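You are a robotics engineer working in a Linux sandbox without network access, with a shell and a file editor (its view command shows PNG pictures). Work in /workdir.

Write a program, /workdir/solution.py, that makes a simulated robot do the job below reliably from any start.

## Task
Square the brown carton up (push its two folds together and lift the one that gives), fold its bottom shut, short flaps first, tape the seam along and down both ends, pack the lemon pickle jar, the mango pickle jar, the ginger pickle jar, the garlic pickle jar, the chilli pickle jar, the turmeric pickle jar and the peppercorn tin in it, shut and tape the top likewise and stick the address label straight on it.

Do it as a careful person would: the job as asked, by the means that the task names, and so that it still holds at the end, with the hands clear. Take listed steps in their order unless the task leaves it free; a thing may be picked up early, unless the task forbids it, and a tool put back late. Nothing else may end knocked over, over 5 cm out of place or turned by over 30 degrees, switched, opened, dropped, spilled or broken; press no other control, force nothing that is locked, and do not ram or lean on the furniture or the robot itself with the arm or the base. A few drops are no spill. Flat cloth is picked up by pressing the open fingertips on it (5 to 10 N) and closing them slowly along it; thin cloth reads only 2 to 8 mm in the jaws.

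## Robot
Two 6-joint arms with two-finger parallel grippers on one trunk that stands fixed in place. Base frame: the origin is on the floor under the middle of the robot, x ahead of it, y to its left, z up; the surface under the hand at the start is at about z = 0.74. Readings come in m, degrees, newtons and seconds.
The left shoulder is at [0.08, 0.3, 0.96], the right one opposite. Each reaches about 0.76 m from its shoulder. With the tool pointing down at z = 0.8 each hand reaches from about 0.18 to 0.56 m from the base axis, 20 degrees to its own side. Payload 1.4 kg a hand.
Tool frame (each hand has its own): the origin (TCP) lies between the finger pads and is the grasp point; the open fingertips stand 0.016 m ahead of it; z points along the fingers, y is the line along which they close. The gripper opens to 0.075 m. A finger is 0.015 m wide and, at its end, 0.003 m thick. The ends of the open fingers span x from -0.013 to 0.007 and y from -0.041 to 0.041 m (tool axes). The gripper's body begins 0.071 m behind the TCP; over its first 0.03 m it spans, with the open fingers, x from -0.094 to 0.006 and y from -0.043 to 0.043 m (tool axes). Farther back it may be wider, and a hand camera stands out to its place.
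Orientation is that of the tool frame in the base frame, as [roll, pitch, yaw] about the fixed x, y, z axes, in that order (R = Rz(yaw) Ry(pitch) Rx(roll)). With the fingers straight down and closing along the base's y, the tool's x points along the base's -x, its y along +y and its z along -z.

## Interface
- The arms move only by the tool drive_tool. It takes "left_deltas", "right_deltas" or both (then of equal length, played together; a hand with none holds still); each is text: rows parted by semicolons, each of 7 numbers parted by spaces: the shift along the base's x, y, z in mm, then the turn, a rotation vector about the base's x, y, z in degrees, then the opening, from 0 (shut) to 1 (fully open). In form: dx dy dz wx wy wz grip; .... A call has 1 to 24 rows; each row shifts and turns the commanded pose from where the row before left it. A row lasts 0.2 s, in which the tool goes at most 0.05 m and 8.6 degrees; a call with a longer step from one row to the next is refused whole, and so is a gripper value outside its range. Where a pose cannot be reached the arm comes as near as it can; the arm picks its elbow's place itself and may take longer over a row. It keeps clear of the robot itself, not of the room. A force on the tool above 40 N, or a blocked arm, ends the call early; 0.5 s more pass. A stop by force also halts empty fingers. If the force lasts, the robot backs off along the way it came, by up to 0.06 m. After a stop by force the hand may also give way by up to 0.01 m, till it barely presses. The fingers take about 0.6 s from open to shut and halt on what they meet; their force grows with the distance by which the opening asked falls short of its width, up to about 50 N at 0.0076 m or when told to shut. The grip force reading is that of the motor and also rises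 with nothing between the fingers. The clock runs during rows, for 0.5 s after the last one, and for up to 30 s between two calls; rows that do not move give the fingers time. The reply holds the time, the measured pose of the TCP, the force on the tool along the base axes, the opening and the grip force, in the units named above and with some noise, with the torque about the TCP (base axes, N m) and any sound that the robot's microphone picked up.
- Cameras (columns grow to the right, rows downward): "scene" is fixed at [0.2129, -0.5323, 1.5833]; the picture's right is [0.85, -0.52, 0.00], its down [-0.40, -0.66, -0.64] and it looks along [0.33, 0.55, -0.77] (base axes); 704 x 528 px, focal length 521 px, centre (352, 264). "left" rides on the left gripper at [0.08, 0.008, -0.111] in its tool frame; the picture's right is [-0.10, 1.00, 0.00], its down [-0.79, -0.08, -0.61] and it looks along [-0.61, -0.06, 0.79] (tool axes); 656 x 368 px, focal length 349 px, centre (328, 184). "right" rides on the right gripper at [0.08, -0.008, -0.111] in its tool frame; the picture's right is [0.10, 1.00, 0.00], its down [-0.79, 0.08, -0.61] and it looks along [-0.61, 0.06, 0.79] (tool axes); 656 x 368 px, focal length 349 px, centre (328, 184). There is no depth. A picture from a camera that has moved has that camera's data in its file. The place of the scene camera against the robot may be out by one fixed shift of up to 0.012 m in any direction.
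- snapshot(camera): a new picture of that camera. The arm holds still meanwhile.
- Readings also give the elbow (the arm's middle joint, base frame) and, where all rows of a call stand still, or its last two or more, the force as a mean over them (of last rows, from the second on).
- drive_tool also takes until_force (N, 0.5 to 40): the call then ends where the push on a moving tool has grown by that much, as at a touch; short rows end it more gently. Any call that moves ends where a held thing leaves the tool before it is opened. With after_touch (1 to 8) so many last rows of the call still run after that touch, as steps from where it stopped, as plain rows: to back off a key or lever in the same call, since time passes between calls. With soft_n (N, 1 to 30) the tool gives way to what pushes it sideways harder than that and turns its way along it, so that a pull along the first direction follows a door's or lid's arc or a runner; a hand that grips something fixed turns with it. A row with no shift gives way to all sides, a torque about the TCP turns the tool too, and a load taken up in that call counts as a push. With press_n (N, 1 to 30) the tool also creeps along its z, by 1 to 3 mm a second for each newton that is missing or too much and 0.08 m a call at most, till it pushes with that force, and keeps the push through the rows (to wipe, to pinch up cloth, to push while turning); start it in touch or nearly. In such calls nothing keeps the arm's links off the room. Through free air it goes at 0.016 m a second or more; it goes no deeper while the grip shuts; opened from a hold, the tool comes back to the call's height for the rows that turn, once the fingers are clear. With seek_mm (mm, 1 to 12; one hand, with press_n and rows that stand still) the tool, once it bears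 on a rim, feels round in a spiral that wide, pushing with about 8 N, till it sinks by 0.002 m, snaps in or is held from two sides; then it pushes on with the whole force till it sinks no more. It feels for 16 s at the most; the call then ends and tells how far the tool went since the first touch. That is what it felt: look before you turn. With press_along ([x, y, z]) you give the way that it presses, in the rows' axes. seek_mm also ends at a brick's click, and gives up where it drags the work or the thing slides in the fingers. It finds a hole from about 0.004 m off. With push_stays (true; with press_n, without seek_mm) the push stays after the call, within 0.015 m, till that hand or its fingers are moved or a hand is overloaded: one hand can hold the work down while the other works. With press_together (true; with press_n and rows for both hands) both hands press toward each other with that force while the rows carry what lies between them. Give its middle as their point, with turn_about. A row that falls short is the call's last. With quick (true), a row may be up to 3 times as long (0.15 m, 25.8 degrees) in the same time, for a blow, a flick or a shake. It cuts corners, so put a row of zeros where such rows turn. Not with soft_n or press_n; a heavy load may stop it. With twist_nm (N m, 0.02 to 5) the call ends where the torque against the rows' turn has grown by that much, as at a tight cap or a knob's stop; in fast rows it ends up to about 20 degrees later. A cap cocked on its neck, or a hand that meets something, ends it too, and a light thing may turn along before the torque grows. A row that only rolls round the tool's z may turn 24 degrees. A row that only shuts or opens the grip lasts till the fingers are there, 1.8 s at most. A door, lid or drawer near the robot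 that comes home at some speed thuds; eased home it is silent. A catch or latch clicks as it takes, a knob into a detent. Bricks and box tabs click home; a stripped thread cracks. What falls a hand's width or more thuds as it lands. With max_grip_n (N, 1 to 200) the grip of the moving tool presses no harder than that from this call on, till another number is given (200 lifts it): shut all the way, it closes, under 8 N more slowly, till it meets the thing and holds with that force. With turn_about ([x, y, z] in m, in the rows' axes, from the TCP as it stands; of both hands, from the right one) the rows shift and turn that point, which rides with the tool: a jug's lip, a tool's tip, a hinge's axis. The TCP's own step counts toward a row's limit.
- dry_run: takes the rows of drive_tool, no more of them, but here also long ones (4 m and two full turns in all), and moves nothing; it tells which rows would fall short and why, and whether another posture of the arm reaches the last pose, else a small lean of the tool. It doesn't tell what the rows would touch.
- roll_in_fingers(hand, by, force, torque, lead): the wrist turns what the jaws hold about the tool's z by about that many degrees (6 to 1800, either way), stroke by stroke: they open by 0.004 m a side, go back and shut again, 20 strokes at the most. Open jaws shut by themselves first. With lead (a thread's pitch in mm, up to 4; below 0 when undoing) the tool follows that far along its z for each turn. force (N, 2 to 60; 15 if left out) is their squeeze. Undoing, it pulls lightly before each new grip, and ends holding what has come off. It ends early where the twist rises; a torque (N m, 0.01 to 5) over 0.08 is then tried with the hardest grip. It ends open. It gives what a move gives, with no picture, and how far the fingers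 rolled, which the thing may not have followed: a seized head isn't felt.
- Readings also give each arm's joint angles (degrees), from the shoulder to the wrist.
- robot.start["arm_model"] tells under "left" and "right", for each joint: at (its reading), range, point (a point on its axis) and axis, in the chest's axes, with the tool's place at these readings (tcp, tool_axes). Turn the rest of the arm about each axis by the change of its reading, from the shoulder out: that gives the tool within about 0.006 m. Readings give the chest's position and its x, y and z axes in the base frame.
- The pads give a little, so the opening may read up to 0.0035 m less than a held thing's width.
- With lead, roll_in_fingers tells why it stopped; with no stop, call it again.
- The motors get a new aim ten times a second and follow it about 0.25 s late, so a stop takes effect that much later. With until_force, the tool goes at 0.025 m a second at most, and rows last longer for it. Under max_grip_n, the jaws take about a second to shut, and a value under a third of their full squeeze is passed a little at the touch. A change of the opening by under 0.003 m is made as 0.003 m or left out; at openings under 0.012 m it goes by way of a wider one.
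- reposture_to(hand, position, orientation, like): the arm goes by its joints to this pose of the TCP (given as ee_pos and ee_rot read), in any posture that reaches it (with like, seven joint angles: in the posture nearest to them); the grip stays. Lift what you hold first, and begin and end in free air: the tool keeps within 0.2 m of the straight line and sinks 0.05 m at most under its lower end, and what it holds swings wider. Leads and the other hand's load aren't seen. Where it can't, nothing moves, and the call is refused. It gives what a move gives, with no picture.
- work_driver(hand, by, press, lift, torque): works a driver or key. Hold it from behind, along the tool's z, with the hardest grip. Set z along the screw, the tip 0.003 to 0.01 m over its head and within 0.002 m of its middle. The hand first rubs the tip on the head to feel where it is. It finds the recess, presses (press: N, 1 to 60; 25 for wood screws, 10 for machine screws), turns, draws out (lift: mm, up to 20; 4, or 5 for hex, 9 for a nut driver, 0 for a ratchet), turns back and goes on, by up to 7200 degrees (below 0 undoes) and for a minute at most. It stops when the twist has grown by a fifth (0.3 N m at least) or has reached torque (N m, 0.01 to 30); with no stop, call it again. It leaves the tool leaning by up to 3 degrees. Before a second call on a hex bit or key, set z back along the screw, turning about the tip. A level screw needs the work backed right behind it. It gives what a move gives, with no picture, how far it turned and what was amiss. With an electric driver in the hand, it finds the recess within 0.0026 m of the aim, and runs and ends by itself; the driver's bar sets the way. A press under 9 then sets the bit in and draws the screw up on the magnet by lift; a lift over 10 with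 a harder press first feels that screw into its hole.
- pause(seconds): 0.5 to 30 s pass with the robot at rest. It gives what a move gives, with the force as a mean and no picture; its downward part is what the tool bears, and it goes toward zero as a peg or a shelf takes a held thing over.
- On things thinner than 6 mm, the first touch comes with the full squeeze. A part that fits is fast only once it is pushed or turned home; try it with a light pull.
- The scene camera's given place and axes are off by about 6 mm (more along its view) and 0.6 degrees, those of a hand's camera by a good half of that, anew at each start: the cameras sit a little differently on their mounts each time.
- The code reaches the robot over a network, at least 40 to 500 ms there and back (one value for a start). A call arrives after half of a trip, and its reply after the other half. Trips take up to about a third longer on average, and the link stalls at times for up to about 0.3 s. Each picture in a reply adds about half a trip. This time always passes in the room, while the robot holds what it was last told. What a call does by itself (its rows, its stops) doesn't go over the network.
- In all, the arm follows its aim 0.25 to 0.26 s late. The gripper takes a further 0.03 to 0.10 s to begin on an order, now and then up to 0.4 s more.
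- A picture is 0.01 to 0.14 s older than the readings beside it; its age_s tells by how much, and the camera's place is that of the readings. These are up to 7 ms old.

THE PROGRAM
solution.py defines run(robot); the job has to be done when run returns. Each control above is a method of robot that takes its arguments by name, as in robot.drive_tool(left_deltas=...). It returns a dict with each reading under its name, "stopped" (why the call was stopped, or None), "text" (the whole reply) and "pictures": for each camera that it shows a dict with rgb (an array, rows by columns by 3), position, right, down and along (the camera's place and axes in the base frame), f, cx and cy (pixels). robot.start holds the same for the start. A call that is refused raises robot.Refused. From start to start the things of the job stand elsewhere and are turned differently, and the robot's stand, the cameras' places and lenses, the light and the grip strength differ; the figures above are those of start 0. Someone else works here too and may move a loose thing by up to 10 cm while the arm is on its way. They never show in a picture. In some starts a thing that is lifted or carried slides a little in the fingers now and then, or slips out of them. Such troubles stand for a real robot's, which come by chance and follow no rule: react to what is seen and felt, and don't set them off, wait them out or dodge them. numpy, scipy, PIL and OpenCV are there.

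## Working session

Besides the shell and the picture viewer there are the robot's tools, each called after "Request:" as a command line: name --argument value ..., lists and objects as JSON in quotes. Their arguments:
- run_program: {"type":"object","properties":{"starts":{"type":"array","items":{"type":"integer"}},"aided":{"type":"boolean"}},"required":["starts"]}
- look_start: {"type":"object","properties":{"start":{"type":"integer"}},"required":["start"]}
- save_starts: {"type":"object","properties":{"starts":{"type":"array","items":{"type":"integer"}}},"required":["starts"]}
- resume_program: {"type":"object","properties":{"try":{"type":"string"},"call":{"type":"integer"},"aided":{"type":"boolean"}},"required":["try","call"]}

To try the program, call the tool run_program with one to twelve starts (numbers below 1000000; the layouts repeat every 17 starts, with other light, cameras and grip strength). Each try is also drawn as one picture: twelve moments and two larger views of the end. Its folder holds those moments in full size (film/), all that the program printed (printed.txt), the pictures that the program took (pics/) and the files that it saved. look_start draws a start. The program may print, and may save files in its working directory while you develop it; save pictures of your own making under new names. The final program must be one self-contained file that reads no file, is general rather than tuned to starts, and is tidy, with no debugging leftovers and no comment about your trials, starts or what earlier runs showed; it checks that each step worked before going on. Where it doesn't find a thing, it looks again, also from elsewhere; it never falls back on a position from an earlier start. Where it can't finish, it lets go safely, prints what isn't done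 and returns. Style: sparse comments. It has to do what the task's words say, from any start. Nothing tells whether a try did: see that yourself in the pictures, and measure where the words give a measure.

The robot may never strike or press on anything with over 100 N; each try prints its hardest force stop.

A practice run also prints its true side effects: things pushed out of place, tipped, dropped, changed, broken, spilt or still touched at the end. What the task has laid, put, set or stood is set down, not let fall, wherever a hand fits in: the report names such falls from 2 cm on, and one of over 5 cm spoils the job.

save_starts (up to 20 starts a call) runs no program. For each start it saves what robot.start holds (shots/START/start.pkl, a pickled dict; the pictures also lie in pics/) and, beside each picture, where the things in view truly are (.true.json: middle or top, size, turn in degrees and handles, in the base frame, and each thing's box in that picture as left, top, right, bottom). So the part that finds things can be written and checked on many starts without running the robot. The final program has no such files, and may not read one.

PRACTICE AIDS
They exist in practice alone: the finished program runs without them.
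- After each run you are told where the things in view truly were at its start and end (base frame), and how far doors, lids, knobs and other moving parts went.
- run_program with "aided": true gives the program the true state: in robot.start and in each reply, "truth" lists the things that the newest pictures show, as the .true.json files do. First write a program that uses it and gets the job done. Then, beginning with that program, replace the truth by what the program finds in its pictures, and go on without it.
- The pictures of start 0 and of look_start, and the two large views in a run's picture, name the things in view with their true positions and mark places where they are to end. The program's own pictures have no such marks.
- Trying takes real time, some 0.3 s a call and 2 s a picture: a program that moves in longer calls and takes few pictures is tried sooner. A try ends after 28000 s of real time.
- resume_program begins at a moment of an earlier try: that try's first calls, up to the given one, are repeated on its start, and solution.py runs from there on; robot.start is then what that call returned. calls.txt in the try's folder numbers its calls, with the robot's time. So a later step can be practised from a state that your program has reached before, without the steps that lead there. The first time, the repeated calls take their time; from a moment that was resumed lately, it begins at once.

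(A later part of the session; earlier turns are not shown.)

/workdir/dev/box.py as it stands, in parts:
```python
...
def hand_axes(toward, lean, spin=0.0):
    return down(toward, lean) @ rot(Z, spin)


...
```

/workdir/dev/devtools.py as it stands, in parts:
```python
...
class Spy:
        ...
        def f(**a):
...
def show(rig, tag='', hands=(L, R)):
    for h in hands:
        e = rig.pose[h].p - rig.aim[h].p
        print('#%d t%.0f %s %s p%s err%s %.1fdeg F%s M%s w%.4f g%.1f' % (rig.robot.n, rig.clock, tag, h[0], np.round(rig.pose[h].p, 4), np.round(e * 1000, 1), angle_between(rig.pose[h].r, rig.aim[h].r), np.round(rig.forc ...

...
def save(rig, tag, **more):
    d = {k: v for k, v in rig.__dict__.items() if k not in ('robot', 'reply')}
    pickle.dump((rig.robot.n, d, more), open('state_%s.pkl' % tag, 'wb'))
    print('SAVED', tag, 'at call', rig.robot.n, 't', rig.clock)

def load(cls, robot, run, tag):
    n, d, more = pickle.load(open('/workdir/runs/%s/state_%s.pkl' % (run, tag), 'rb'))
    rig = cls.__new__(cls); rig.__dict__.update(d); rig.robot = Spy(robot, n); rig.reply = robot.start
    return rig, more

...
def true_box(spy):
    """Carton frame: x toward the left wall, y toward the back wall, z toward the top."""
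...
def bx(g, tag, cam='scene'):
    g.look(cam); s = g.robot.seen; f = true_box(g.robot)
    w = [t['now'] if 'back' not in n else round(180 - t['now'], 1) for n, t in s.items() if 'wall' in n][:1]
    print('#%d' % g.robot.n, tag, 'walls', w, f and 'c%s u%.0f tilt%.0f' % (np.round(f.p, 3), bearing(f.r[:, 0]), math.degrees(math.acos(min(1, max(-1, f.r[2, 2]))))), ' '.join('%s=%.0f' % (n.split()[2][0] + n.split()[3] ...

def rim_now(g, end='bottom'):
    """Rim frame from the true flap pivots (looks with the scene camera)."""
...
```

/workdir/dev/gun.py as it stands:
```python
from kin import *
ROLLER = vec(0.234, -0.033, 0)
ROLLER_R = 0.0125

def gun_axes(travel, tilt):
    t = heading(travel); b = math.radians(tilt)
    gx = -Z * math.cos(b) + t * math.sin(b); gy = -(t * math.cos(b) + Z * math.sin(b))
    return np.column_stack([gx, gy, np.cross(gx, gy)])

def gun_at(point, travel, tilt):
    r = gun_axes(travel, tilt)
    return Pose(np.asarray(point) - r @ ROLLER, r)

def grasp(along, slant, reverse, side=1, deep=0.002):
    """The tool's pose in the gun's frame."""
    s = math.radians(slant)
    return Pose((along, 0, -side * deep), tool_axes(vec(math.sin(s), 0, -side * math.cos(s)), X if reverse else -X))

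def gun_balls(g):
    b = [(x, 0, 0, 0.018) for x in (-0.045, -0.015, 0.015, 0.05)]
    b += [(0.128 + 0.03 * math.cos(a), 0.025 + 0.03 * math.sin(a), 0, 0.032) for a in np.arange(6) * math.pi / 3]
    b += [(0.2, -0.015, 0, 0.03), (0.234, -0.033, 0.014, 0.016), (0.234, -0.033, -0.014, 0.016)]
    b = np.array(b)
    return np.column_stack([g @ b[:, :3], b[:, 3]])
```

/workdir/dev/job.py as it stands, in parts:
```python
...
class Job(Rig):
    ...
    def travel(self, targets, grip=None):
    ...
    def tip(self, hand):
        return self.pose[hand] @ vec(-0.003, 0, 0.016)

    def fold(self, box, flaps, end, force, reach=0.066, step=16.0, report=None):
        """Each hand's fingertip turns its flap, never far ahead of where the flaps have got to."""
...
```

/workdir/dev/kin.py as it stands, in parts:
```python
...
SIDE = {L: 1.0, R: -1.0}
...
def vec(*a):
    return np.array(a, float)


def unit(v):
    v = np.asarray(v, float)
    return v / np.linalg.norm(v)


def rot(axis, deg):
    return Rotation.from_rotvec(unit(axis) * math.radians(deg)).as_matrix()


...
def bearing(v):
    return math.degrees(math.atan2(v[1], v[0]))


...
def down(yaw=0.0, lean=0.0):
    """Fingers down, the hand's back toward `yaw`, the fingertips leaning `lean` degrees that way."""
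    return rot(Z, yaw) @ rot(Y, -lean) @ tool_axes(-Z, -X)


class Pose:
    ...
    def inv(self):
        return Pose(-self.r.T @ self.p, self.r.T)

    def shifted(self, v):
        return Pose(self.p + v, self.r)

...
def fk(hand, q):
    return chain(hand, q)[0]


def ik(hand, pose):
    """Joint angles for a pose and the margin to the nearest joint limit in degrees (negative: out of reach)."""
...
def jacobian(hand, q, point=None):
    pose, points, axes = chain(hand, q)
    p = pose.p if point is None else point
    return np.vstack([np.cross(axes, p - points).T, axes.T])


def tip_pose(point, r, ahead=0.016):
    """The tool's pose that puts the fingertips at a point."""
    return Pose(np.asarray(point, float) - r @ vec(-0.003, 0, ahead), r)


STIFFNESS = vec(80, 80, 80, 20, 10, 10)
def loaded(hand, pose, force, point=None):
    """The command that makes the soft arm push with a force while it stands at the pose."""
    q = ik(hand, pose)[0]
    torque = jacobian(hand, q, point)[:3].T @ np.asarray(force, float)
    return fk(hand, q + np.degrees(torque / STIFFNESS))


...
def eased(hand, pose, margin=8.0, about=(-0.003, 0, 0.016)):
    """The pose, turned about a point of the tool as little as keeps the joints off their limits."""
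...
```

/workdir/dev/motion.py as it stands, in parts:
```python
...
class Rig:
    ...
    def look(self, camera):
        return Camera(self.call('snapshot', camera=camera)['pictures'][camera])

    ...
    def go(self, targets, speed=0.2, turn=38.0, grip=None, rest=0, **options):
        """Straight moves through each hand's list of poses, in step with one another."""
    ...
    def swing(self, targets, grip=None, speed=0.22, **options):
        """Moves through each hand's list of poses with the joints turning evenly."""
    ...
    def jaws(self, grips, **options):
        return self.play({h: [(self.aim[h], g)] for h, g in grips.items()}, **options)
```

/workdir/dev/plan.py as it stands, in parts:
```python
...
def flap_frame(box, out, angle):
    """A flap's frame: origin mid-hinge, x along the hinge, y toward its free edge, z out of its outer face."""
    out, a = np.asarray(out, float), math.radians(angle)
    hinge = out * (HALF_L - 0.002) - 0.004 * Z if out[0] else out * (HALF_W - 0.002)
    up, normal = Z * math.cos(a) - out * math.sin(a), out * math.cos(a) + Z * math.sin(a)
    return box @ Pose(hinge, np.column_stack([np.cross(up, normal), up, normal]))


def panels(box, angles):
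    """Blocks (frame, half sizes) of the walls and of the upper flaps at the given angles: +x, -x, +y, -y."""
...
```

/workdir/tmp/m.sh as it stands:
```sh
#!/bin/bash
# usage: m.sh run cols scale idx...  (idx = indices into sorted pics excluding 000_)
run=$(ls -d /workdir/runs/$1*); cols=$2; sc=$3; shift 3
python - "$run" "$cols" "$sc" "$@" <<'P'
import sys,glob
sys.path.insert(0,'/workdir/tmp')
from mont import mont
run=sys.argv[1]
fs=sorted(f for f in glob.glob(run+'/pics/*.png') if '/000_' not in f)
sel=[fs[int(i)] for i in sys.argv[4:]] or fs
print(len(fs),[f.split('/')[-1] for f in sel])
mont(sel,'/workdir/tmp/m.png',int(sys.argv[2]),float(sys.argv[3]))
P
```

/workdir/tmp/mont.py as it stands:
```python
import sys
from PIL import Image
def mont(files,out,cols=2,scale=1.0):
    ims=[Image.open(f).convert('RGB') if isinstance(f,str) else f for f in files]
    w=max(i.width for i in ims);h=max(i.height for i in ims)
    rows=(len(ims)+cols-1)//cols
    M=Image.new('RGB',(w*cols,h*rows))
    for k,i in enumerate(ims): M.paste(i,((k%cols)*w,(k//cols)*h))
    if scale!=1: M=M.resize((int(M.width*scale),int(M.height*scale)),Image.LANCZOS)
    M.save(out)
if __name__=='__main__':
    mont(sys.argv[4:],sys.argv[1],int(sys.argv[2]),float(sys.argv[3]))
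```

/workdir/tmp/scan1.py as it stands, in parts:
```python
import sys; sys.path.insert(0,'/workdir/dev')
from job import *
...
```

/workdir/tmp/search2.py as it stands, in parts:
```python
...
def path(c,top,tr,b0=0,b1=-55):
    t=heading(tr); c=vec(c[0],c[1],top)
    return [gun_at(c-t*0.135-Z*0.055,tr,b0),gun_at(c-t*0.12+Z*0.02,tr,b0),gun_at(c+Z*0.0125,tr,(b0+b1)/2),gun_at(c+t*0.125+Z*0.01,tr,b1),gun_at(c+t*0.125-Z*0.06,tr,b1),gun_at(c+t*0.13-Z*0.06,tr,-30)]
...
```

Request:
resume_program --try "036_start6" --call 159 --aided true

```text
start 6: the program ran to its end; ended at 263 s after 39 calls; force stops 0; side effects: pc mango on the floor; pc mango was dropped, not set down; picture: runs/037_start6/film.png
truly, at the start (base frame, m): brown carton middle [0.435, 0.03, 0.742], turned -90.0 degrees; lemon pickle jar middle [0.26, 0.24, 0.775], turned -124.0 degrees; brown carton inside top [0.393, 0.03, 0.823], turned -90.0 degrees; mango pickle jar middle [0.376, 0.186, 0.775], turned -51.0 degrees; ginger pickle jar middle [0.609, 0.344, 0.775], turned -44.0 degrees; garlic pickle jar middle [0.402, 0.403, 0.775], turned 85.0 degrees; chilli pickle jar middle [0.565, 0.22, 0.775], turned 149.0 degrees; turmeric pickle jar middle [0.604, 0.131, 0.775], turned -24.0 degrees; peppercorn tin middle [0.643, 0.263, 0.766], turned 78.0 degrees; address label middle [0.65, -0.31, 0.815], turned -90.0 degrees; brown carton back bottom flap middle [0.346, -0.13, 0.751], turned to 0.0 degrees (shut 90.0, open 0.0); brown carton front bottom flap middle [0.346, 0.03, 0.742], turned to 0.0 degrees (shut 90.0, open 0.0); brown carton left bottom flap middle [0.35, 0.06, 0.748], turned to 0.0 degrees (shut 90.0, open 0.0); brown carton right bottom flap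 middle [0.35, -0.16, 0.745], turned to -0.0 degrees (shut 90.0, open 0.0); brown carton back wall middle [0.435, -0.13, 0.751], turned to 178.0 degrees (shut 90.0, open 0.0); brown carton left wall middle [0.435, 0.06, 0.748], turned to 2.0 degrees (shut 90.0, open 0.0)
truly, at the end (base frame, m): brown carton middle [0.378, -0.106, 0.869], turned -52.0 degrees; lemon pickle jar middle [0.26, 0.24, 0.775], turned -124.0 degrees; mango pickle jar middle [0.23, 0.473, 0.025], turned -90.0 degrees; garlic pickle jar middle [0.402, 0.403, 0.775], turned 85.0 degrees; chilli pickle jar middle [0.565, 0.22, 0.775], turned 149.0 degrees; turmeric pickle jar middle [0.604, 0.131, 0.775], turned -24.0 degrees; peppercorn tin middle [0.643, 0.263, 0.766], turned 78.0 degrees; address label middle [0.65, -0.31, 0.815], turned -90.0 degrees; brown carton front bottom flap middle [0.402, -0.087, 0.944], turned to 48.7 degrees (shut 90.0, open 0.0); brown carton back bottom flap middle [0.495, -0.024, 0.952], turned to 30.9 degrees (shut 90.0, open 0.0); brown carton left bottom flap middle [0.4, -0.003, 0.908], turned to 97.9 degrees (shut 90.0, open 0.0); brown carton back wall middle [0.512, -0.011, 0.869], turned to 92.4 degrees (shut 90.0, open 0.0); brown carton right bottom flap middle [0.49, -0.114, 0.906], turned to 99.5 degrees (shut 90.0, open 0.0); brown carton right wall middle [0.514, -0.147, 0.869], turned to 87.6 degrees (shut 90.0, open 0.0); brown carton front top flap middle [0.379, -0.105, 0.78], turned to 1.6 degrees (shut 90.0, open 0.0); brown carton right top flap middle [0.513, -0.147, 0.784], turned to -0.0 degrees (shut 90.0, open 0.0)
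truly, parts that move: brown carton back bottom flap turns from 90 (shut) to 0 (open) degrees: 0 at the start, 0 to 58.2 on the way, 30.9 at the end; brown carton front bottom flap turns from 90 (shut) to 0 (open) degrees: 0 at the start, 0 to 83.4 on the way, 48.7 at the end; brown carton left bottom flap turns from 90 (shut) to 0 (open) degrees: 0 at the start, 0 to 162.9 on the way, 97.9 at the end; brown carton right bottom flap turns from 90 (shut) to 0 (open) degrees: -0 at the start, -0 to 164.6 on the way, 99.5 at the end; brown carton back wall turns from 90 (shut) to 0 (open) degrees: 178 at the start, 88.2 to 178 on the way, 92.4 at the end; brown carton left wall turns from 90 (shut) to 0 (open) degrees: 2 at the start, 2 to 91.8 on the way, 87.6 at the end; brown carton right wall turns from 90 (shut) to 0 (open) degrees: 87.6 at the start, 87.6 to 91.8 on the way, 87.6 at the end; brown carton front top flap turns from 90 (shut) to 0 (open) degrees: 0.9 at the start, 0.4 to 9.6 on the way, 1.6 at the end
 u126 tilt180 bb=23 fb=25 ft=1 lb=98 lt=1 rb=100 rt=-0 
     [(28, 1.7, [-0.053, 0.056], [-10.0, 3.0]), (24, 5.0, [0.055, 0.062], [10.0, -1.0])]
#174 fold 39 walls [89.3] c[ 0.455 -0.048  0.869] u126 tilt180 bb=28 fb=36 ft=2 lb=98 lt=1 rb=100 rt=-0 
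     [(34, 2.3, [-0.046, 0.054], [-9.0, 4.0]), (32, 5.0, [0.048, 0.056], [12.0, -1.0])]
#176 fold 48 walls [88.7] c[ 0.453 -0.05   0.869] u126 tilt179 bb=36 fb=46 ft=4 lb=98 lt=1 rb=100 
     [(44, 2.7, [-0.036, 0.049], [-9.0, 3.0]), (41, 5.0, [0.042, 0.048], [9.0, 2.0])]
#178 fold 56 walls [88.7] c[ 0.454 -0.049  0.869] u126 tilt179 bb=50 fb=56 ft=4 lb=98 lt=1 rb=100 
     [(54, 3.0, [-0.028, 0.041], [-7.0, 5.0]), (51, 5.0, [0.034, 0.04], [12.0, 1.0])]
#180 fold 67 walls [88.7] c[ 0.453 -0.05   0.869] u125 tilt179 bb=55 fb=64 ft=4 lb=98 rb=100 
     [(59, 3.9, [-0.028, 0.035], [-9.0, 6.0]), (60, 5.0, [0.03, 0.032], [9.0, 4.0])]
#182 fold 74 walls [88.7] c[ 0.453 -0.05   0.869] u126 tilt179 bb=57 fb=71 ft=4 lb=98 rb=100 
     [(62, 5.0, [-0.033, 0.028], [-10.0, 8.0]), (66, 5.0, [0.029, 0.026], [14.0, 4.0])]
#184 fold 78 walls [88.7] c[ 0.453 -0.051  0.869] u125 tilt179 bb=58 fb=76 ft=5 lb=98 rb=100 
     [(65, 5.0, [-0.037, 0.023], [-12.0, 7.0]), (71, 5.0, [0.028, 0.022], [12.0, 3.0])]
#186 fold 81 walls [88.7] c[ 0.452 -0.051  0.869] u126 tilt179 bb=57 fb=80 ft=5 lb=98 rb=100 
     [(66, 5.0, [-0.038, 0.022], [-13.0, 8.0]), (75, 5.0, [0.027, 0.018], [12.0, 4.0])]
#188 fold 82 walls [88.7] c[ 0.451 -0.052  0.869] u126 tilt179 bb=54 fb=81 ft=6 lb=98 rb=100 
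     [(65, 5.0, [-0.04, 0.022], [-16.0, 5.0]), (76, 5.0, [0.028, 0.017], [14.0, 5.0])]
#190 fold 81 walls [88.9] c[ 0.45  -0.052  0.869] u126 tilt179 bb=51 fb=81 ft=7 lb=98 rb=100 
     [(65, 5.0, [-0.041, 0.022], [-15.0, 4.0]), (76, 5.0, [0.029, 0.016], [15.0, 3.0])]
#192 fold 81 walls [89.1] c[ 0.449 -0.053  0.869] u126 tilt180 bb=48 fb=81 ft=8 lb=98 rb=100 
     [(65, 5.0, [-0.042, 0.021], [-19.0, 4.0]), (77, 5.0, [0.03, 0.015], [20.0, 3.0])]
#194 fold 81 walls [89.8] c[ 0.446 -0.054  0.869] u126 tilt180 bb=44 fb=83 ft=10 lb=98 rb=100 
     [(69, 5.0, [-0.041, 0.019], [-17.0, 2.0]), (78, 5.0, [0.032, 0.014], [18.0, 3.0])]
#196 fold 84 walls [89.8] c[ 0.446 -0.054  0.869] u126 tilt180 bb=40 fb=83 ft=10 lb=98 rb=100 
     [(69, 5.0, [-0.045, 0.017], [-21.0, 4.0]), (80, 5.0, [0.031, 0.012], [21.0, 4.0])]
False
SAVED in at call 196 t 259.6
#198 free walls [87.6] c[ 0.444 -0.059  0.869] u127 tilt179 bb=31 fb=49 ft=2 lb=98 rb=100 
SAVED long at call 198 t 262.6
```

```bash
cd /workdir; cat > solution.py <<'E'
import sys; sys.path.insert(0,'/workdir/dev')
from job import *
from devtools import *
def run(robot):
    g,_=load(Job,robot,'037_start6','long')
    box=rim_now(g)
    flaps={}; seam=bearing(box.r[:,0])
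    for h,axes in ((L,hand_axes(seam+145,58,0)),(R,down(seam-78,52))):
        out=-Y*SIDE[h]; along=np.sign(flap_frame(box,out,0).r[:,0]@box.r[:,0])*0.02
        flaps[h]=(out,along,lambda a,axes=axes:axes)
    g.go({h:eased(h,tip_pose(flap_frame(box,o,25)@vec(s,0.06,0.01),x(25)),14) for h,(o,s,x) in flaps.items()},speed=0.1)
    def rep(aim,now,push):
        print('    ',round(aim),[(round(now[h]),round(push[h],1),np.round(box.inv()@g.tip(h),3)[1:].tolist(),np.round(box.r.T@g.force[h])[1:].tolist()) for h in (L,R)])
    print(g.fold(box,flaps,92,lambda a:np.interp(a,(30,60,90),(0,5,6)),reach=0.058,report=rep)); bx(g,'in')
    g.go({h:[eased(h,tip_pose(flap_frame(box,o,a)@vec(s,0.07,0.005),x(a)),14) for a in (70,45,15)] for h,(o,s,x) in flaps.items()},speed=0.1); bx(g,'free')
    box=rim_now(g); seam=bearing(box.r[:,0]); g.blocks={'a%d'%i:b for i,b in enumerate(panels(box,(90,90,48,48)))}
    G=Pose((0.34,-0.387,0.769)); N=grasp(0.015,0,0,deep=0.008)
    g.travel({R:(G@N).shifted((0,0,0.08))},grip={R:1})
    hold=tip_pose(box@vec(0.075,0,0.002),down(seam+180,30))
    g.travel({L:hold.shifted(0.075*Z)},grip={L:1}); bx(g,'over'); save(g,'over',box=box)
    g.go({L:[hold.shifted(0.03*Z),loaded(L,hold,-20*Z)]},speed=0.05,rest=2); bx(g,'hold'); show(g,'hold',[L]); print(box.inv()@g.tip(L))
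    save(g,'hold',box=box)
    g.go({R:G@N},rest=2); g.jaws({R:0})
    G2=Pose((0.40,-0.45,0.769),rot(Z,55))
    g.go({R:[(G@N).shifted((0,0,0.03)),(G2@N).shifted((0,0,0.03))]},speed=0.12,rest=1)
    g.go({R:[(G2@N).shifted((0,0,0.003))]},speed=0.06,rest=2)
    g.jaws({R:0.7}); g.go({R:(G2@N).shifted((0,0,0.07))})
    V=grasp(0.05,20,1,deep=0.008)
    g.swing({R:(G2@V).shifted((0,0,0.07))}); g.look('scene'); print(g.robot.seen.get('red tape gun'))
    g.go({R:G2@V},rest=2); g.jaws({R:0}); show(g,'shut',[R])
    g.go({R:(G2@V).shifted((0,0,0.16))},speed=0.1,rest=1)
    box=rim_now(g); seam=bearing(box.r[:,0])
    T=gun_at(box@vec(-0.19,0,-0.03),seam,0)@V; print(ik(R,T))
    g.swing({R:[T.shifted(vec(0,-0.06,0.04)),T]}); show(g,'upright',[R]); bx(g,'upright'); g.look(L); g.look(R)
    save(g,'upright',box=box)
E
```

```text
(no output)
```

Request:
resume_program --try "037_start6" --call 198 --aided true

```text
start 6: the program ran to its end; ended at 328 s after 45 calls; force stops 0; side effects: pc mango on the floor; pc carton back bottom is still touched; pc carton front bottom is still touched; pc gun is still touched; pc mango was dropped, not set down; picture: runs/038_start6/film.png
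truly, at the start (base frame, m): brown carton middle [0.435, 0.03, 0.742], turned -90.0 degrees; lemon pickle jar middle [0.26, 0.24, 0.775], turned -124.0 degrees; brown carton inside top [0.393, 0.03, 0.823], turned -90.0 degrees; mango pickle jar middle [0.376, 0.186, 0.775], turned -51.0 degrees; ginger pickle jar middle [0.609, 0.344, 0.775], turned -44.0 degrees; garlic pickle jar middle [0.402, 0.403, 0.775], turned 85.0 degrees; chilli pickle jar middle [0.565, 0.22, 0.775], turned 149.0 degrees; turmeric pickle jar middle [0.604, 0.131, 0.775], turned -24.0 degrees; peppercorn tin middle [0.643, 0.263, 0.766], turned 78.0 degrees; address label middle [0.65, -0.31, 0.815], turned -90.0 degrees; brown carton back bottom flap middle [0.346, -0.13, 0.751], turned to 0.0 degrees (shut 90.0, open 0.0); brown carton front bottom flap middle [0.346, 0.03, 0.742], turned to 0.0 degrees (shut 90.0, open 0.0); brown carton left bottom flap middle [0.35, 0.06, 0.748], turned to 0.0 degrees (shut 90.0, open 0.0); brown carton right bottom flap middle [0.35, -0.16, 0.745], turned to -0.0 degrees (shut 90.0, open 0.0); brown carton back wall middle [0.435, -0.13, 0.751], turned to 178.0 degrees (shut 90.0, open 0.0); brown carton left wall middle [0.435, 0.06, 0.748], turned to 2.0 degrees (shut 90.0, open 0.0)
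truly, at the end (base frame, m): brown carton middle [0.341, -0.141, 0.869], turned -45.0 degrees; brown carton inside top [0.398, -0.083, 0.911], turned -45.0 degrees; mango pickle jar middle [0.23, 0.473, 0.025], turned -90.0 degrees; ginger pickle jar middle [0.609, 0.344, 0.775], turned -44.0 degrees; peppercorn tin middle [0.643, 0.263, 0.766], turned 78.0 degrees; address label middle [0.65, -0.31, 0.815], turned -90.0 degrees; brown carton left bottom flap middle [0.348, -0.032, 0.907], turned to 97.9 degrees (shut 90.0, open 0.0); red tape gun middle [0.556, -0.249, 0.986], turned 158.0 degrees; brown carton back bottom flap middle [0.429, -0.053, 0.929], turned to 72.7 degrees (shut 90.0, open 0.0); brown carton left wall middle [0.32, -0.004, 0.869], turned to 89.7 degrees (shut 90.0, open 0.0); brown carton front bottom flap middle [0.369, -0.112, 0.916], turned to 90.8 degrees (shut 90.0, open 0.0); brown carton back wall middle [0.457, -0.025, 0.869], turned to 90.3 degrees (shut 90.0, open 0.0); brown carton right bottom flap middle [0.45, -0.133, 0.906], turned to 99.4 degrees (shut 90.0, open 0.0); brown carton left top flap middle [0.32, -0.004, 0.784], turned to 1.0 degrees (shut 90.0, open 0.0); brown carton right wall middle [0.478, -0.162, 0.869], turned to 89.7 degrees (shut 90.0, open 0.0); brown carton front top flap middle [0.344, -0.138, 0.78], turned to 6.1 degrees (shut 90.0, open 0.0)
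truly, parts that move: brown carton back bottom flap turns from 90 (shut) to 0 (open) degrees: 0 at the start, 0 to 72.7 on the way, 72.7 at the end; brown carton front bottom flap turns from 90 (shut) to 0 (open) degrees: 0 at the start, 0 to 90.8 on the way, 90.8 at the end; brown carton left bottom flap turns from 90 (shut) to 0 (open) degrees: 0 at the start, 0 to 98.2 on the way, 97.9 at the end; brown carton right bottom flap turns from 90 (shut) to 0 (open) degrees: -0 at the start, -0 to 99.8 on the way, 99.4 at the end; brown carton back wall turns from 90 (shut) to 0 (open) degrees: 178 at the start, 88.2 to 178 on the way, 90.3 at the end; brown carton left wall turns from 90 (shut) to 0 (open) degrees: 2 at the start, 2 to 91.8 on the way, 89.7 at the end; brown carton right wall turns from 90 (shut) to 0 (open) degrees: 91.8 at the start, 87.6 to 91.8 on the way, 89.7 at the end; brown carton front top flap turns from 90 (shut) to 0 (open) degrees: 0.8 at the start, 0.4 to 9.6 on the way, 6.1 at the end
.022, 0.02], [2.0, 3.0])]
     83 [(70, 2.5, [-0.031, 0.021], [-6.0, 7.0]), (79, 0.7, [0.019, 0.016], [-0.0, 5.0])]
     86 [(72, 3.8, [-0.028, 0.02], [-6.0, 10.0]), (79, 1.4, [0.018, 0.015], [-3.0, 6.0])]
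     88 [(75, 5.0, [-0.026, 0.018], [-7.0, 10.0]), (79, 2.2, [0.019, 0.015], [-3.0, 7.0])]
     91 [(78, 5.0, [-0.025, 0.016], [-5.0, 10.0]), (81, 3.2, [0.02, 0.014], [-1.0, 7.0])]
     92 [(78, 5.0, [-0.025, 0.015], [-4.0, 12.0]), (81, 4.4, [0.02, 0.013], [-2.0, 9.0])]
     92 [(78, 5.0, [-0.025, 0.016], [-6.0, 10.0]), (81, 5.0, [0.021, 0.013], [0.0, 9.0])]
     92 [(79, 5.0, [-0.023, 0.015], [-5.0, 10.0]), (81, 5.0, [0.023, 0.013], [-0.0, 10.0])]
     92 [(79, 5.0, [-0.023, 0.015], [-5.0, 10.0]), (81, 5.0, [0.023, 0.012], [0.0, 11.0])]
     92 [(79, 5.0, [-0.023, 0.015], [-6.0, 9.0]), (81, 5.0, [0.023, 0.012], [1.0, 10.0])]
     92 [(79, 5.0, [-0.022, 0.015], [-6.0, 11.0]), (81, 5.0, [0.023, 0.012], [-0.0, 10.0])]
     92 [(79, 5.0, [-0.022, 0.015], [-4.0, 10.0]), (81, 5.0, [0.023, 0.012], [2.0, 11.0])]
     92 [(79, 5.0, [-0.022, 0.015], [-5.0, 10.0]), (81, 5.0, [0.023, 0.012], [2.0, 9.0])]
     92 [(79, 5.0, [-0.022, 0.015], [-5.0, 9.0]), (82, 5.0, [0.023, 0.012], [3.0, 11.0])]
     92 [(79, 5.0, [-0.022, 0.015], [-4.0, 10.0]), (82, 5.0, [0.023, 0.012], [4.0, 10.0])]
False
#219 in walls [87.6] c[ 0.419 -0.08   0.867] u128 tilt179 bb=63 fb=90 lb=98 rb=100 
#221 free walls [90.6] c[ 0.408 -0.08   0.869] u131 tilt180 bb=35 fb=50 lb=98 rb=99 
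#225 over walls [89.7] c[ 0.397 -0.082  0.869] u135 tilt180 bb=36 fb=50 lb=98 
SAVED over at call 225 t 293.2
#227 hold walls [89.7] c[ 0.398 -0.082  0.869] u135 tilt180 bb=73 fb=91 lb=98 
#227 t298 hold l p[ 0.3573 -0.0121  0.9331] err[ 39.3 -35.2  69.4] 16.1deg F[-1.8  1.7 20.7] M[ 0.13 -0.18  0.05] w0.0747 g0.0
[ 0.0741 -0.0057  0.0039]
SAVED hold at call 227 t 298.2
{'name': 'red tape gun', 'centre': [0.44, -0.365, 0.769], 'size': [0.307, 0.125, 0.058], 'yaw': 50.0, 'tilt': 0, 'foot_top_z': [0.74, 0.798], 'handles': [[0.393, -0.448, 0.769]]}
#237 t318 shut r p[ 0.4293 -0.4096  0.7665] err[ 0.6 -0.6  5.5] 0.8deg F[-0.  -0.4  2.5] M[-0.13 -0.06 -0.02] w0.0220 g58.8
(array([ -4.954 ,  14.8195,  91.113 ,  13.5642,  46.0017, -22.1434]), np.float64(41.99825161954982))
#240 t326 upright r p[ 0.5559 -0.2367  1.0337] err[ -6.4  -1.7 -37.3] 6.8deg F[ 7.2 -1.6 -3. ] M[0.04 0.06 0.1 ] w0.0217 g59.1
#241 upright walls [89.7] c[ 0.398 -0.082  0.869] u135 tilt180 bb=73 fb=91 lb=98 lt=1 rb=99 
SAVED upright at call 243 t 326.4
```

```bash
cd /workdir; tmp/m.sh 038 2 1 -6 -3 -2 -1
```

```text
12 ['278_scene.png', '293_scene.png', '294_left.png', '295_right.png']
```

View /workdir/tmp/m.png

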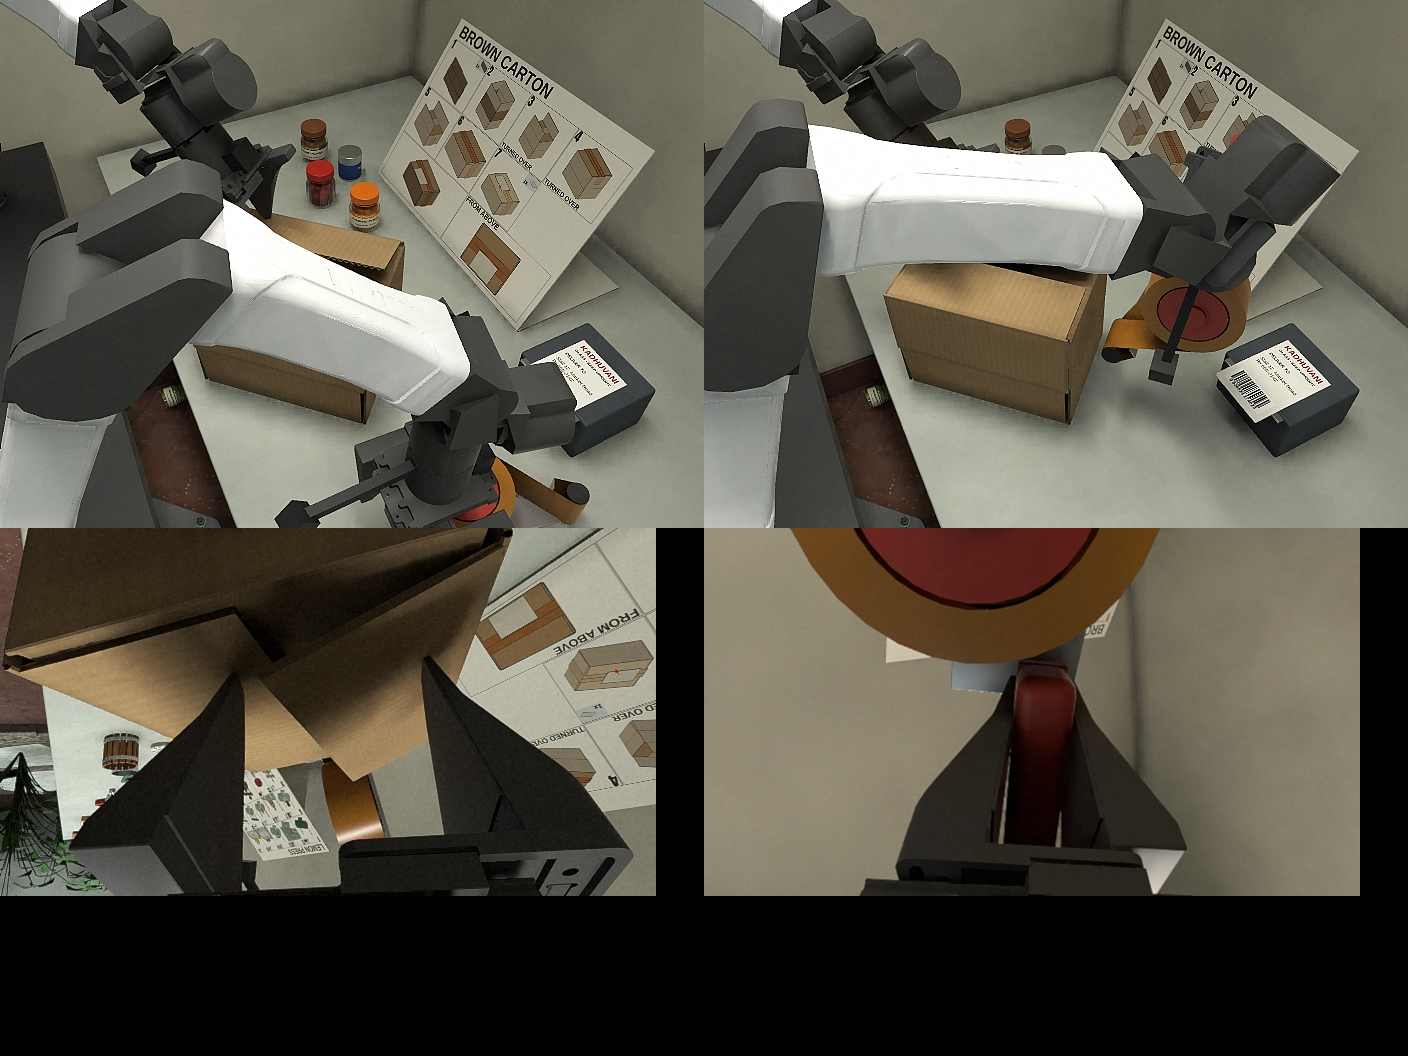

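```bash
cd /workdir; cat >> dev/gun.py <<'E'

HOLD = grasp(0.05, 20, 1, deep=0.003)


def gun_command(gun, force=(0, 0, 0)):
    """The right tool's command that carries the gun at this pose, its roller pushing with the force."""
    q = ik(R, gun @ HOLD)[0]
    torque = jacobian(R, q, gun @ vec(0.115, 0.015, 0))[:3].T @ vec(0, 0, 4.0) + jacobian(R, q, gun @ ROLLER)[:3].T @ np.asarray(force, float)
    return fk(R, q + np.degrees(torque / STIFFNESS))
E
cat >> dev/devtools.py <<'E'

def gs(g, tag, box, cams=('scene',)):
    from gun import HOLD, ROLLER
    m = g.pose[R] @ HOLD.inv(); loc = box.r.T @ m.r
    names = set()
    for c in cams:
        g.look(c); names |= {n for n in g.robot.seen if 'tape' in n and 'gun' not in n}
    s = g.robot.seen; f = true_box(g.robot)
    print('#%d' % g.robot.n, tag, 'roller', np.round(box.inv() @ (m @ ROLLER), 3), 'beta %.0f roll %.0f yaw %.0f' % (math.degrees(math.atan2(loc[0, 0], -loc[2, 0])), math.degrees(math.asin(loc[2, 2])), math.degrees(math.asin(loc[0, 2]))),
          'F', np.round(box.r.T @ g.force[R]), f and np.round(box.inv() @ f.p, 3), ' '.join('%s=%.0f' % (n.split()[2][0] + n.split()[3][0], t['now']) for n, t in sorted(s.items()) if 'flap' in n and ('front' in n or 'back' in n)), names or '')
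E
cat > solution.py <<'E'
import sys; sys.path.insert(0,'/workdir/dev')
from job import *
from devtools import *
def run(robot):
    g,_=load(Job,robot,'038_start6','upright')
    box=rim_now(g); seam=bearing(box.r[:,0]); t=box.r[:,0]
    hold=tip_pose(box@vec(0.075,0.006,0.002),down(seam+180,30))
    g.go({L:[loaded(L,hold.shifted(0.025*Z),-5*Z),loaded(L,hold,-16*Z)]},grip={L:0.75},speed=0.05,rest=2); bx(g,'hold'); print(box.inv()@g.tip(L))
    box=rim_now(g); seam=bearing(box.r[:,0]); t=box.r[:,0]
    def at(x,z,beta,F=(0,0,0),speed=0.05,tag='',cams=('scene',)):
        g.go({R:gun_command(gun_at(box@vec(x,0,z),seam,beta),box.r@vec(*F))},speed=speed,rest=2); gs(g,tag,box,cams)
    at(-0.145,-0.045,5,speed=0.1,tag='off'); save(g,'off',box=box)
    at(-0.1225,-0.045,5,(4,0,0),tag='touch')
    at(-0.1225,-0.025,5,(4,0,0),tag='up')
    at(-0.1225,0.0,5,(3,0,0),tag='edge')
    at(-0.118,0.011,0,(2,0,-2),tag='corner',cams=(L,'scene'))
    at(-0.10,0.0145,-5,(0,0,-5),tag='top',cams=(L,'scene'))
    at(-0.05,0.0145,-10,(0,0,-5),tag='top',cams=(L,'scene'))
    save(g,'top',box=box)
E
```

```text
(no output)
```

Request:
resume_program --try "038_start6" --call 243 --aided true

```text
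start 6: the program ran to its end; ended at 351 s after 21 calls; force stops 0; side effects: pc mango on the floor; pc carton back bottom is still touched; pc gun is still touched; pc carton front bottom is still touched; pc mango was dropped, not set down; picture: runs/039_start6/film.png
truly, at the start (base frame, m): brown carton middle [0.435, 0.03, 0.742], turned -90.0 degrees; lemon pickle jar middle [0.26, 0.24, 0.775], turned -124.0 degrees; brown carton inside top [0.393, 0.03, 0.823], turned -90.0 degrees; mango pickle jar middle [0.376, 0.186, 0.775], turned -51.0 degrees; ginger pickle jar middle [0.609, 0.344, 0.775], turned -44.0 degrees; garlic pickle jar middle [0.402, 0.403, 0.775], turned 85.0 degrees; chilli pickle jar middle [0.565, 0.22, 0.775], turned 149.0 degrees; turmeric pickle jar middle [0.604, 0.131, 0.775], turned -24.0 degrees; peppercorn tin middle [0.643, 0.263, 0.766], turned 78.0 degrees; address label middle [0.65, -0.31, 0.815], turned -90.0 degrees; brown carton back bottom flap middle [0.346, -0.13, 0.751], turned to 0.0 degrees (shut 90.0, open 0.0); brown carton front bottom flap middle [0.346, 0.03, 0.742], turned to 0.0 degrees (shut 90.0, open 0.0); brown carton left bottom flap middle [0.35, 0.06, 0.748], turned to 0.0 degrees (shut 90.0, open 0.0); brown carton right bottom flap middle [0.35, -0.16, 0.745], turned to -0.0 degrees (shut 90.0, open 0.0); brown carton back wall middle [0.435, -0.13, 0.751], turned to 178.0 degrees (shut 90.0, open 0.0); brown carton left wall middle [0.435, 0.06, 0.748], turned to 2.0 degrees (shut 90.0, open 0.0)
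truly, at the end (base frame, m): brown carton middle [0.324, -0.157, 0.868], turned -42.0 degrees; lemon pickle jar middle [0.26, 0.24, 0.775], turned -124.0 degrees; mango pickle jar middle [0.23, 0.473, 0.025], turned -90.0 degrees; chilli pickle jar middle [0.565, 0.22, 0.775], turned 149.0 degrees; turmeric pickle jar middle [0.604, 0.131, 0.775], turned -24.0 degrees; address label middle [0.65, -0.31, 0.815], turned -90.0 degrees; brown carton left bottom flap middle [0.325, -0.046, 0.907], turned to 98.1 degrees (shut 90.0, open 0.0); red tape gun middle [0.463, -0.183, 1.075], turned -50.0 degrees; brown carton back bottom flap middle [0.404, -0.062, 0.93], turned to 71.6 degrees (shut 90.0, open 0.0); brown carton left wall middle [0.295, -0.02, 0.868], turned to 91.6 degrees (shut 90.0, open 0.0); brown carton front bottom flap middle [0.347, -0.132, 0.937], turned to 58.5 degrees (shut 90.0, open 0.0); brown carton back wall middle [0.431, -0.033, 0.869], turned to 88.4 degrees (shut 90.0, open 0.0); brown carton right bottom flap middle [0.43, -0.144, 0.906], turned to 99.3 degrees (shut 90.0, open 0.0); brown carton left top flap middle [0.296, -0.02, 0.783], turned to 1.0 degrees (shut 90.0, open 0.0); brown carton right wall middle [0.46, -0.17, 0.868], turned to 91.6 degrees (shut 90.0, open 0.0); brown carton front top flap middle [0.33, -0.151, 0.78], turned to 11.1 degrees (shut 90.0, open 0.0)
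truly, parts that move: brown carton back bottom flap turns from 90 (shut) to 0 (open) degrees: 0 at the start, 0 to 72.7 on the way, 71.6 at the end; brown carton front bottom flap turns from 90 (shut) to 0 (open) degrees: 0 at the start, 0 to 90.8 on the way, 58.5 at the end; brown carton left bottom flap turns from 90 (shut) to 0 (open) degrees: 0 at the start, 0 to 98.1 on the way, 98.1 at the end; brown carton right bottom flap turns from 90 (shut) to 0 (open) degrees: -0 at the start, -0 to 99.5 on the way, 99.3 at the end; brown carton back wall turns from 90 (shut) to 0 (open) degrees: 178 at the start, 88.4 to 178 on the way, 88.4 at the end; brown carton left wall turns from 90 (shut) to 0 (open) degrees: 2 at the start, 2 to 91.6 on the way, 91.6 at the end; brown carton right wall turns from 90 (shut) to 0 (open) degrees: 87.6 at the start, 87.6 to 91.6 on the way, 91.6 at the end; brown carton front top flap turns from 90 (shut) to 0 (open) degrees: 1.6 at the start, 1.6 to 16.4 on the way, 11.1 at the end
#246 hold walls [91.3] c[ 0.378 -0.095  0.868] u138 tilt180 bb=72 fb=58 ft=11 lb=98 lt=1 rb=99 rt=-0 
[ 0.0758 -0.0057  0.0049]
#249 off roller [-0.145  0.005 -0.053] beta 6 roll 2 yaw 1 F [-5. -3. -2.] [-0.001  0.001 -0.048] bb=72 fb=58 ft=11 
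SAVED off at call 249 t 334.9
  [250 drive_tool]  {'heard': 'rip'}
#251 touch roller [-0.14  -0.004 -0.046] beta 3 roll -1 yaw 0 F [-10.  -2.  -3.] [-0.001  0.001 -0.048] bb=72 fb=58 ft=11 
  [252 drive_tool]  {'heard': 'rip'}
#253 up roller [-0.14  -0.004 -0.032] beta 3 roll -1 yaw 0 F [-6.  0. -7.] [-0.001  0.001 -0.048] bb=72 fb=58 ft=11 
  [254 drive_tool]  {'heard': 'rip'}
#255 edge roller [-0.141 -0.003 -0.004] beta 2 roll -1 yaw 0 F [-4.  0. -6.] [-0.001  0.001 -0.048] bb=72 fb=58 ft=11 
#258 corner roller [-0.125 -0.003  0.009] beta -1 roll -0 yaw 0 F [-6. -2. -0.] [-0.001  0.001 -0.048] bb=71 fb=58 ft=11 
#261 top roller [-0.126  0.001  0.013] beta -8 roll 0 yaw 2 F [-5. -2.  2.] [-0.001  0.001 -0.048] bb=72 fb=58 ft=11 
#264 top roller [-0.119  0.005  0.019] beta -19 roll -0 yaw 7 F [-9. -3. -0.] [ 0.     0.002 -0.048] bb=72 fb=58 ft=11 
SAVED top at call 264 t 350.0
```

```bash
cd /workdir; tmp/m.sh 039 2 1 3 5 -2 -1
```

```text
14 ['303_scene.png', '307_scene.png', '319_left.png', '320_scene.png']
```

View /workdir/tmp/m.png

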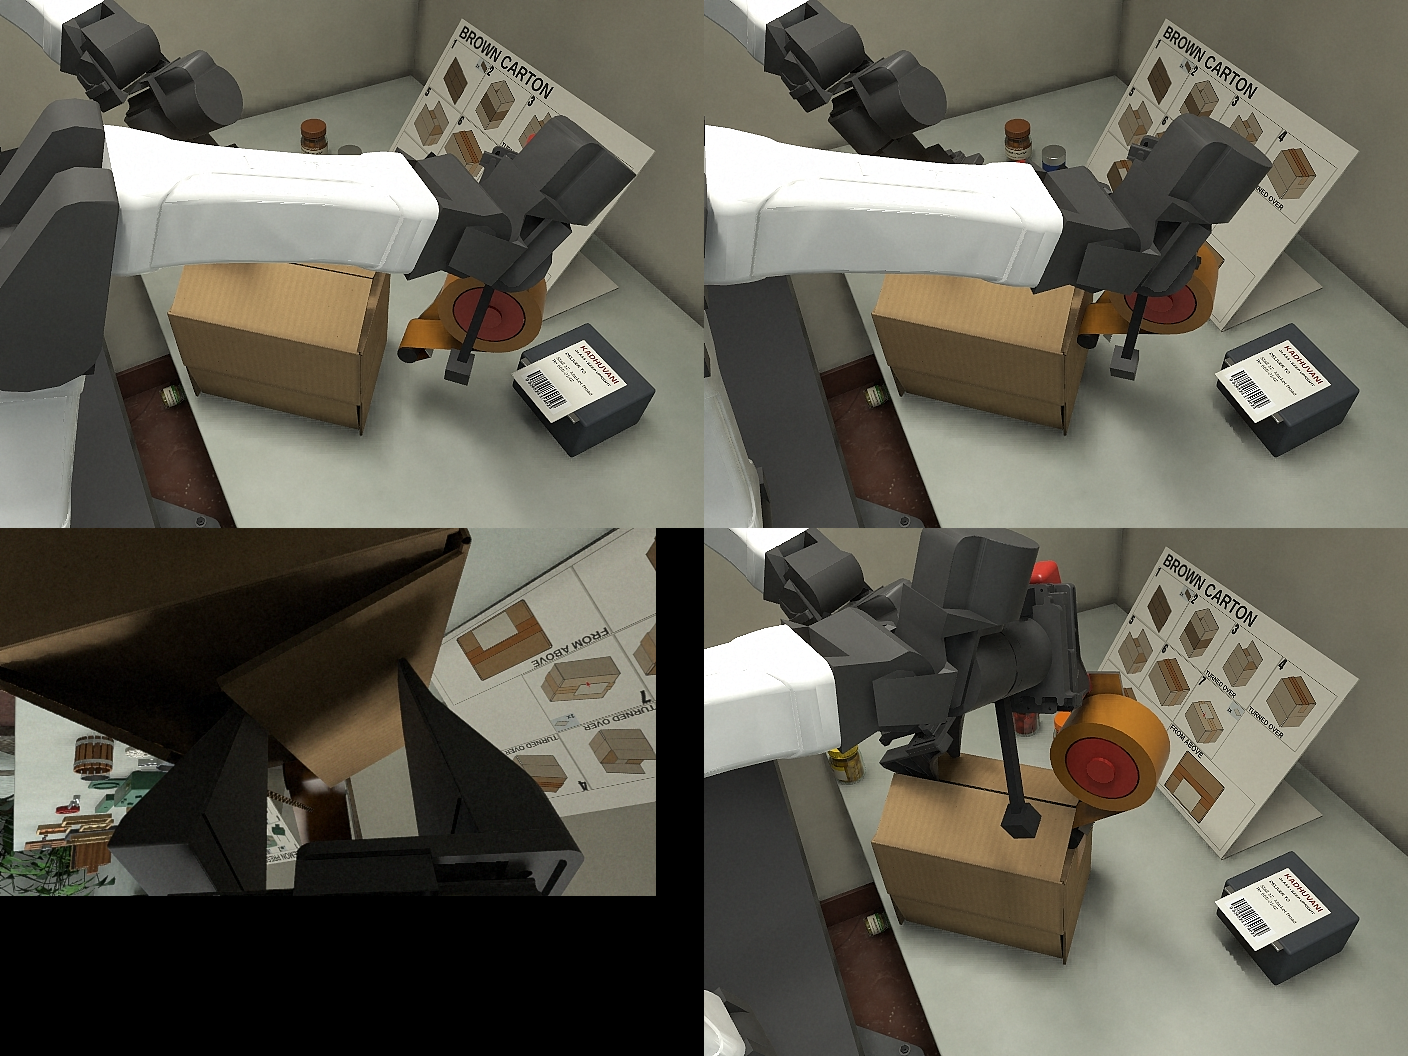

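```bash
cd /workdir; cat > solution.py <<'E'
import sys; sys.path.insert(0,'/workdir/dev')
from job import *
from devtools import *
def run(robot):
    g,_=load(Job,robot,'036_start6','far')
    box=rim_now(g)
    flaps={}; seam=bearing(box.r[:,0])
    for h,axes in ((L,hand_axes(seam+150,55,0)),(R,down(seam-78,48))):
        out=-Y*SIDE[h]; along=np.sign(flap_frame(box,out,0).r[:,0]@box.r[:,0])*0.02
        flaps[h]=(out,along,lambda a,axes=axes:axes)
    def on(h,a,r,off=0.004,F=0):
        o,s,x=flaps[h]; n=flap_frame(box,o,a).r[:,2]
        return loaded(h,eased(h,tip_pose(flap_frame(box,o,a)@vec(s,r,off),x(a)),14),-F*unit(n+0.5*Z))
    g.go({h:on(h,0,0.068,0.02) for h in flaps},speed=0.1,rest=1)
    def rep(aim,now,push):
        print('    ',round(aim),[(round(now[h]),round(push[h],1)) for h in (L,R)])
    print(g.fold(box,flaps,60,lambda a:np.interp(a,(0,12,90),(0,9,8)),report=rep)); bx(g,'sym')
    keep=dict(g.aim)
    for h in (R,L):
        g.go({h:[on(h,72,0.06,F=9),on(h,90,0.056,F=11)]},speed=0.06,rest=5); bx(g,'shut')
        g.go({h:on(h,58,0.062,F=3)},speed=0.08)
    g.go({h:[on(h,58,0.062,F=1),on(h,40,0.066,0.01),on(h,10,0.09,0.01)] for h in flaps},speed=0.1); bx(g,'free')
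    box=rim_now(g); seam=bearing(box.r[:,0]); g.blocks={'a%d'%i:b for i,b in enumerate(panels(box,(90,90,48,48)))}
    G=Pose((0.34,-0.387,0.769)); N=grasp(0.015,0,0,deep=0.008)
    g.travel({R:(G@N).shifted((0,0,0.08))},grip={R:1})
    hold=tip_pose(box@vec(0.075,0,0.002),down(seam+180,30))
    g.travel({L:hold.shifted(0.08*Z)},grip={L:1}); bx(g,'over'); save(g,'over',box=box); print(box.inv()@g.tip(L)); g.look(L)
    hold=hold.shifted((g.aim[L].p-g.pose[L].p)*(1,1,0))
    g.go({L:[hold.shifted(0.035*Z),loaded(L,hold.shifted(0.015*Z),-8*Z),loaded(L,hold,-18*Z)]},speed=0.05,rest=2); bx(g,'hold'); print(box.inv()@g.tip(L)); g.look(L)
    save(g,'hold',box=box)
    g.go({R:G@N},rest=2); g.jaws({R:0})
    G2=Pose((0.40,-0.45,0.769),rot(Z,55))
    g.go({R:[(G@N).shifted((0,0,0.03)),(G2@N).shifted((0,0,0.03))]},speed=0.12,rest=1)
    g.go({R:[(G2@N).shifted((0,0,0.003))]},speed=0.06,rest=2)
    g.jaws({R:0.7}); g.go({R:(G2@N).shifted((0,0,0.07))})
    V=grasp(0.05,20,1,deep=0.008)
    g.swing({R:(G2@V).shifted((0,0,0.07))}); g.look('scene'); t=g.robot.seen.get('red tape gun')
    G2=Pose(t['handles'][0],rot(Z,t['yaw']))
    g.go({R:G2@V},rest=2); g.jaws({R:0}); show(g,'shut',[R])
    g.go({R:(G2@V).shifted((0,0,0.16))},speed=0.1,rest=1)
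    box=rim_now(g); seam=bearing(box.r[:,0])
    T=gun_command(gun_at(box@vec(-0.17,0,-0.04),seam,0))
    g.swing({R:[T.shifted(vec(0,-0.06,0.04)),T]}); gs(g,'upright',box,(R,'scene'))
    save(g,'upright',box=box)
E
```

```text
(no output)
```

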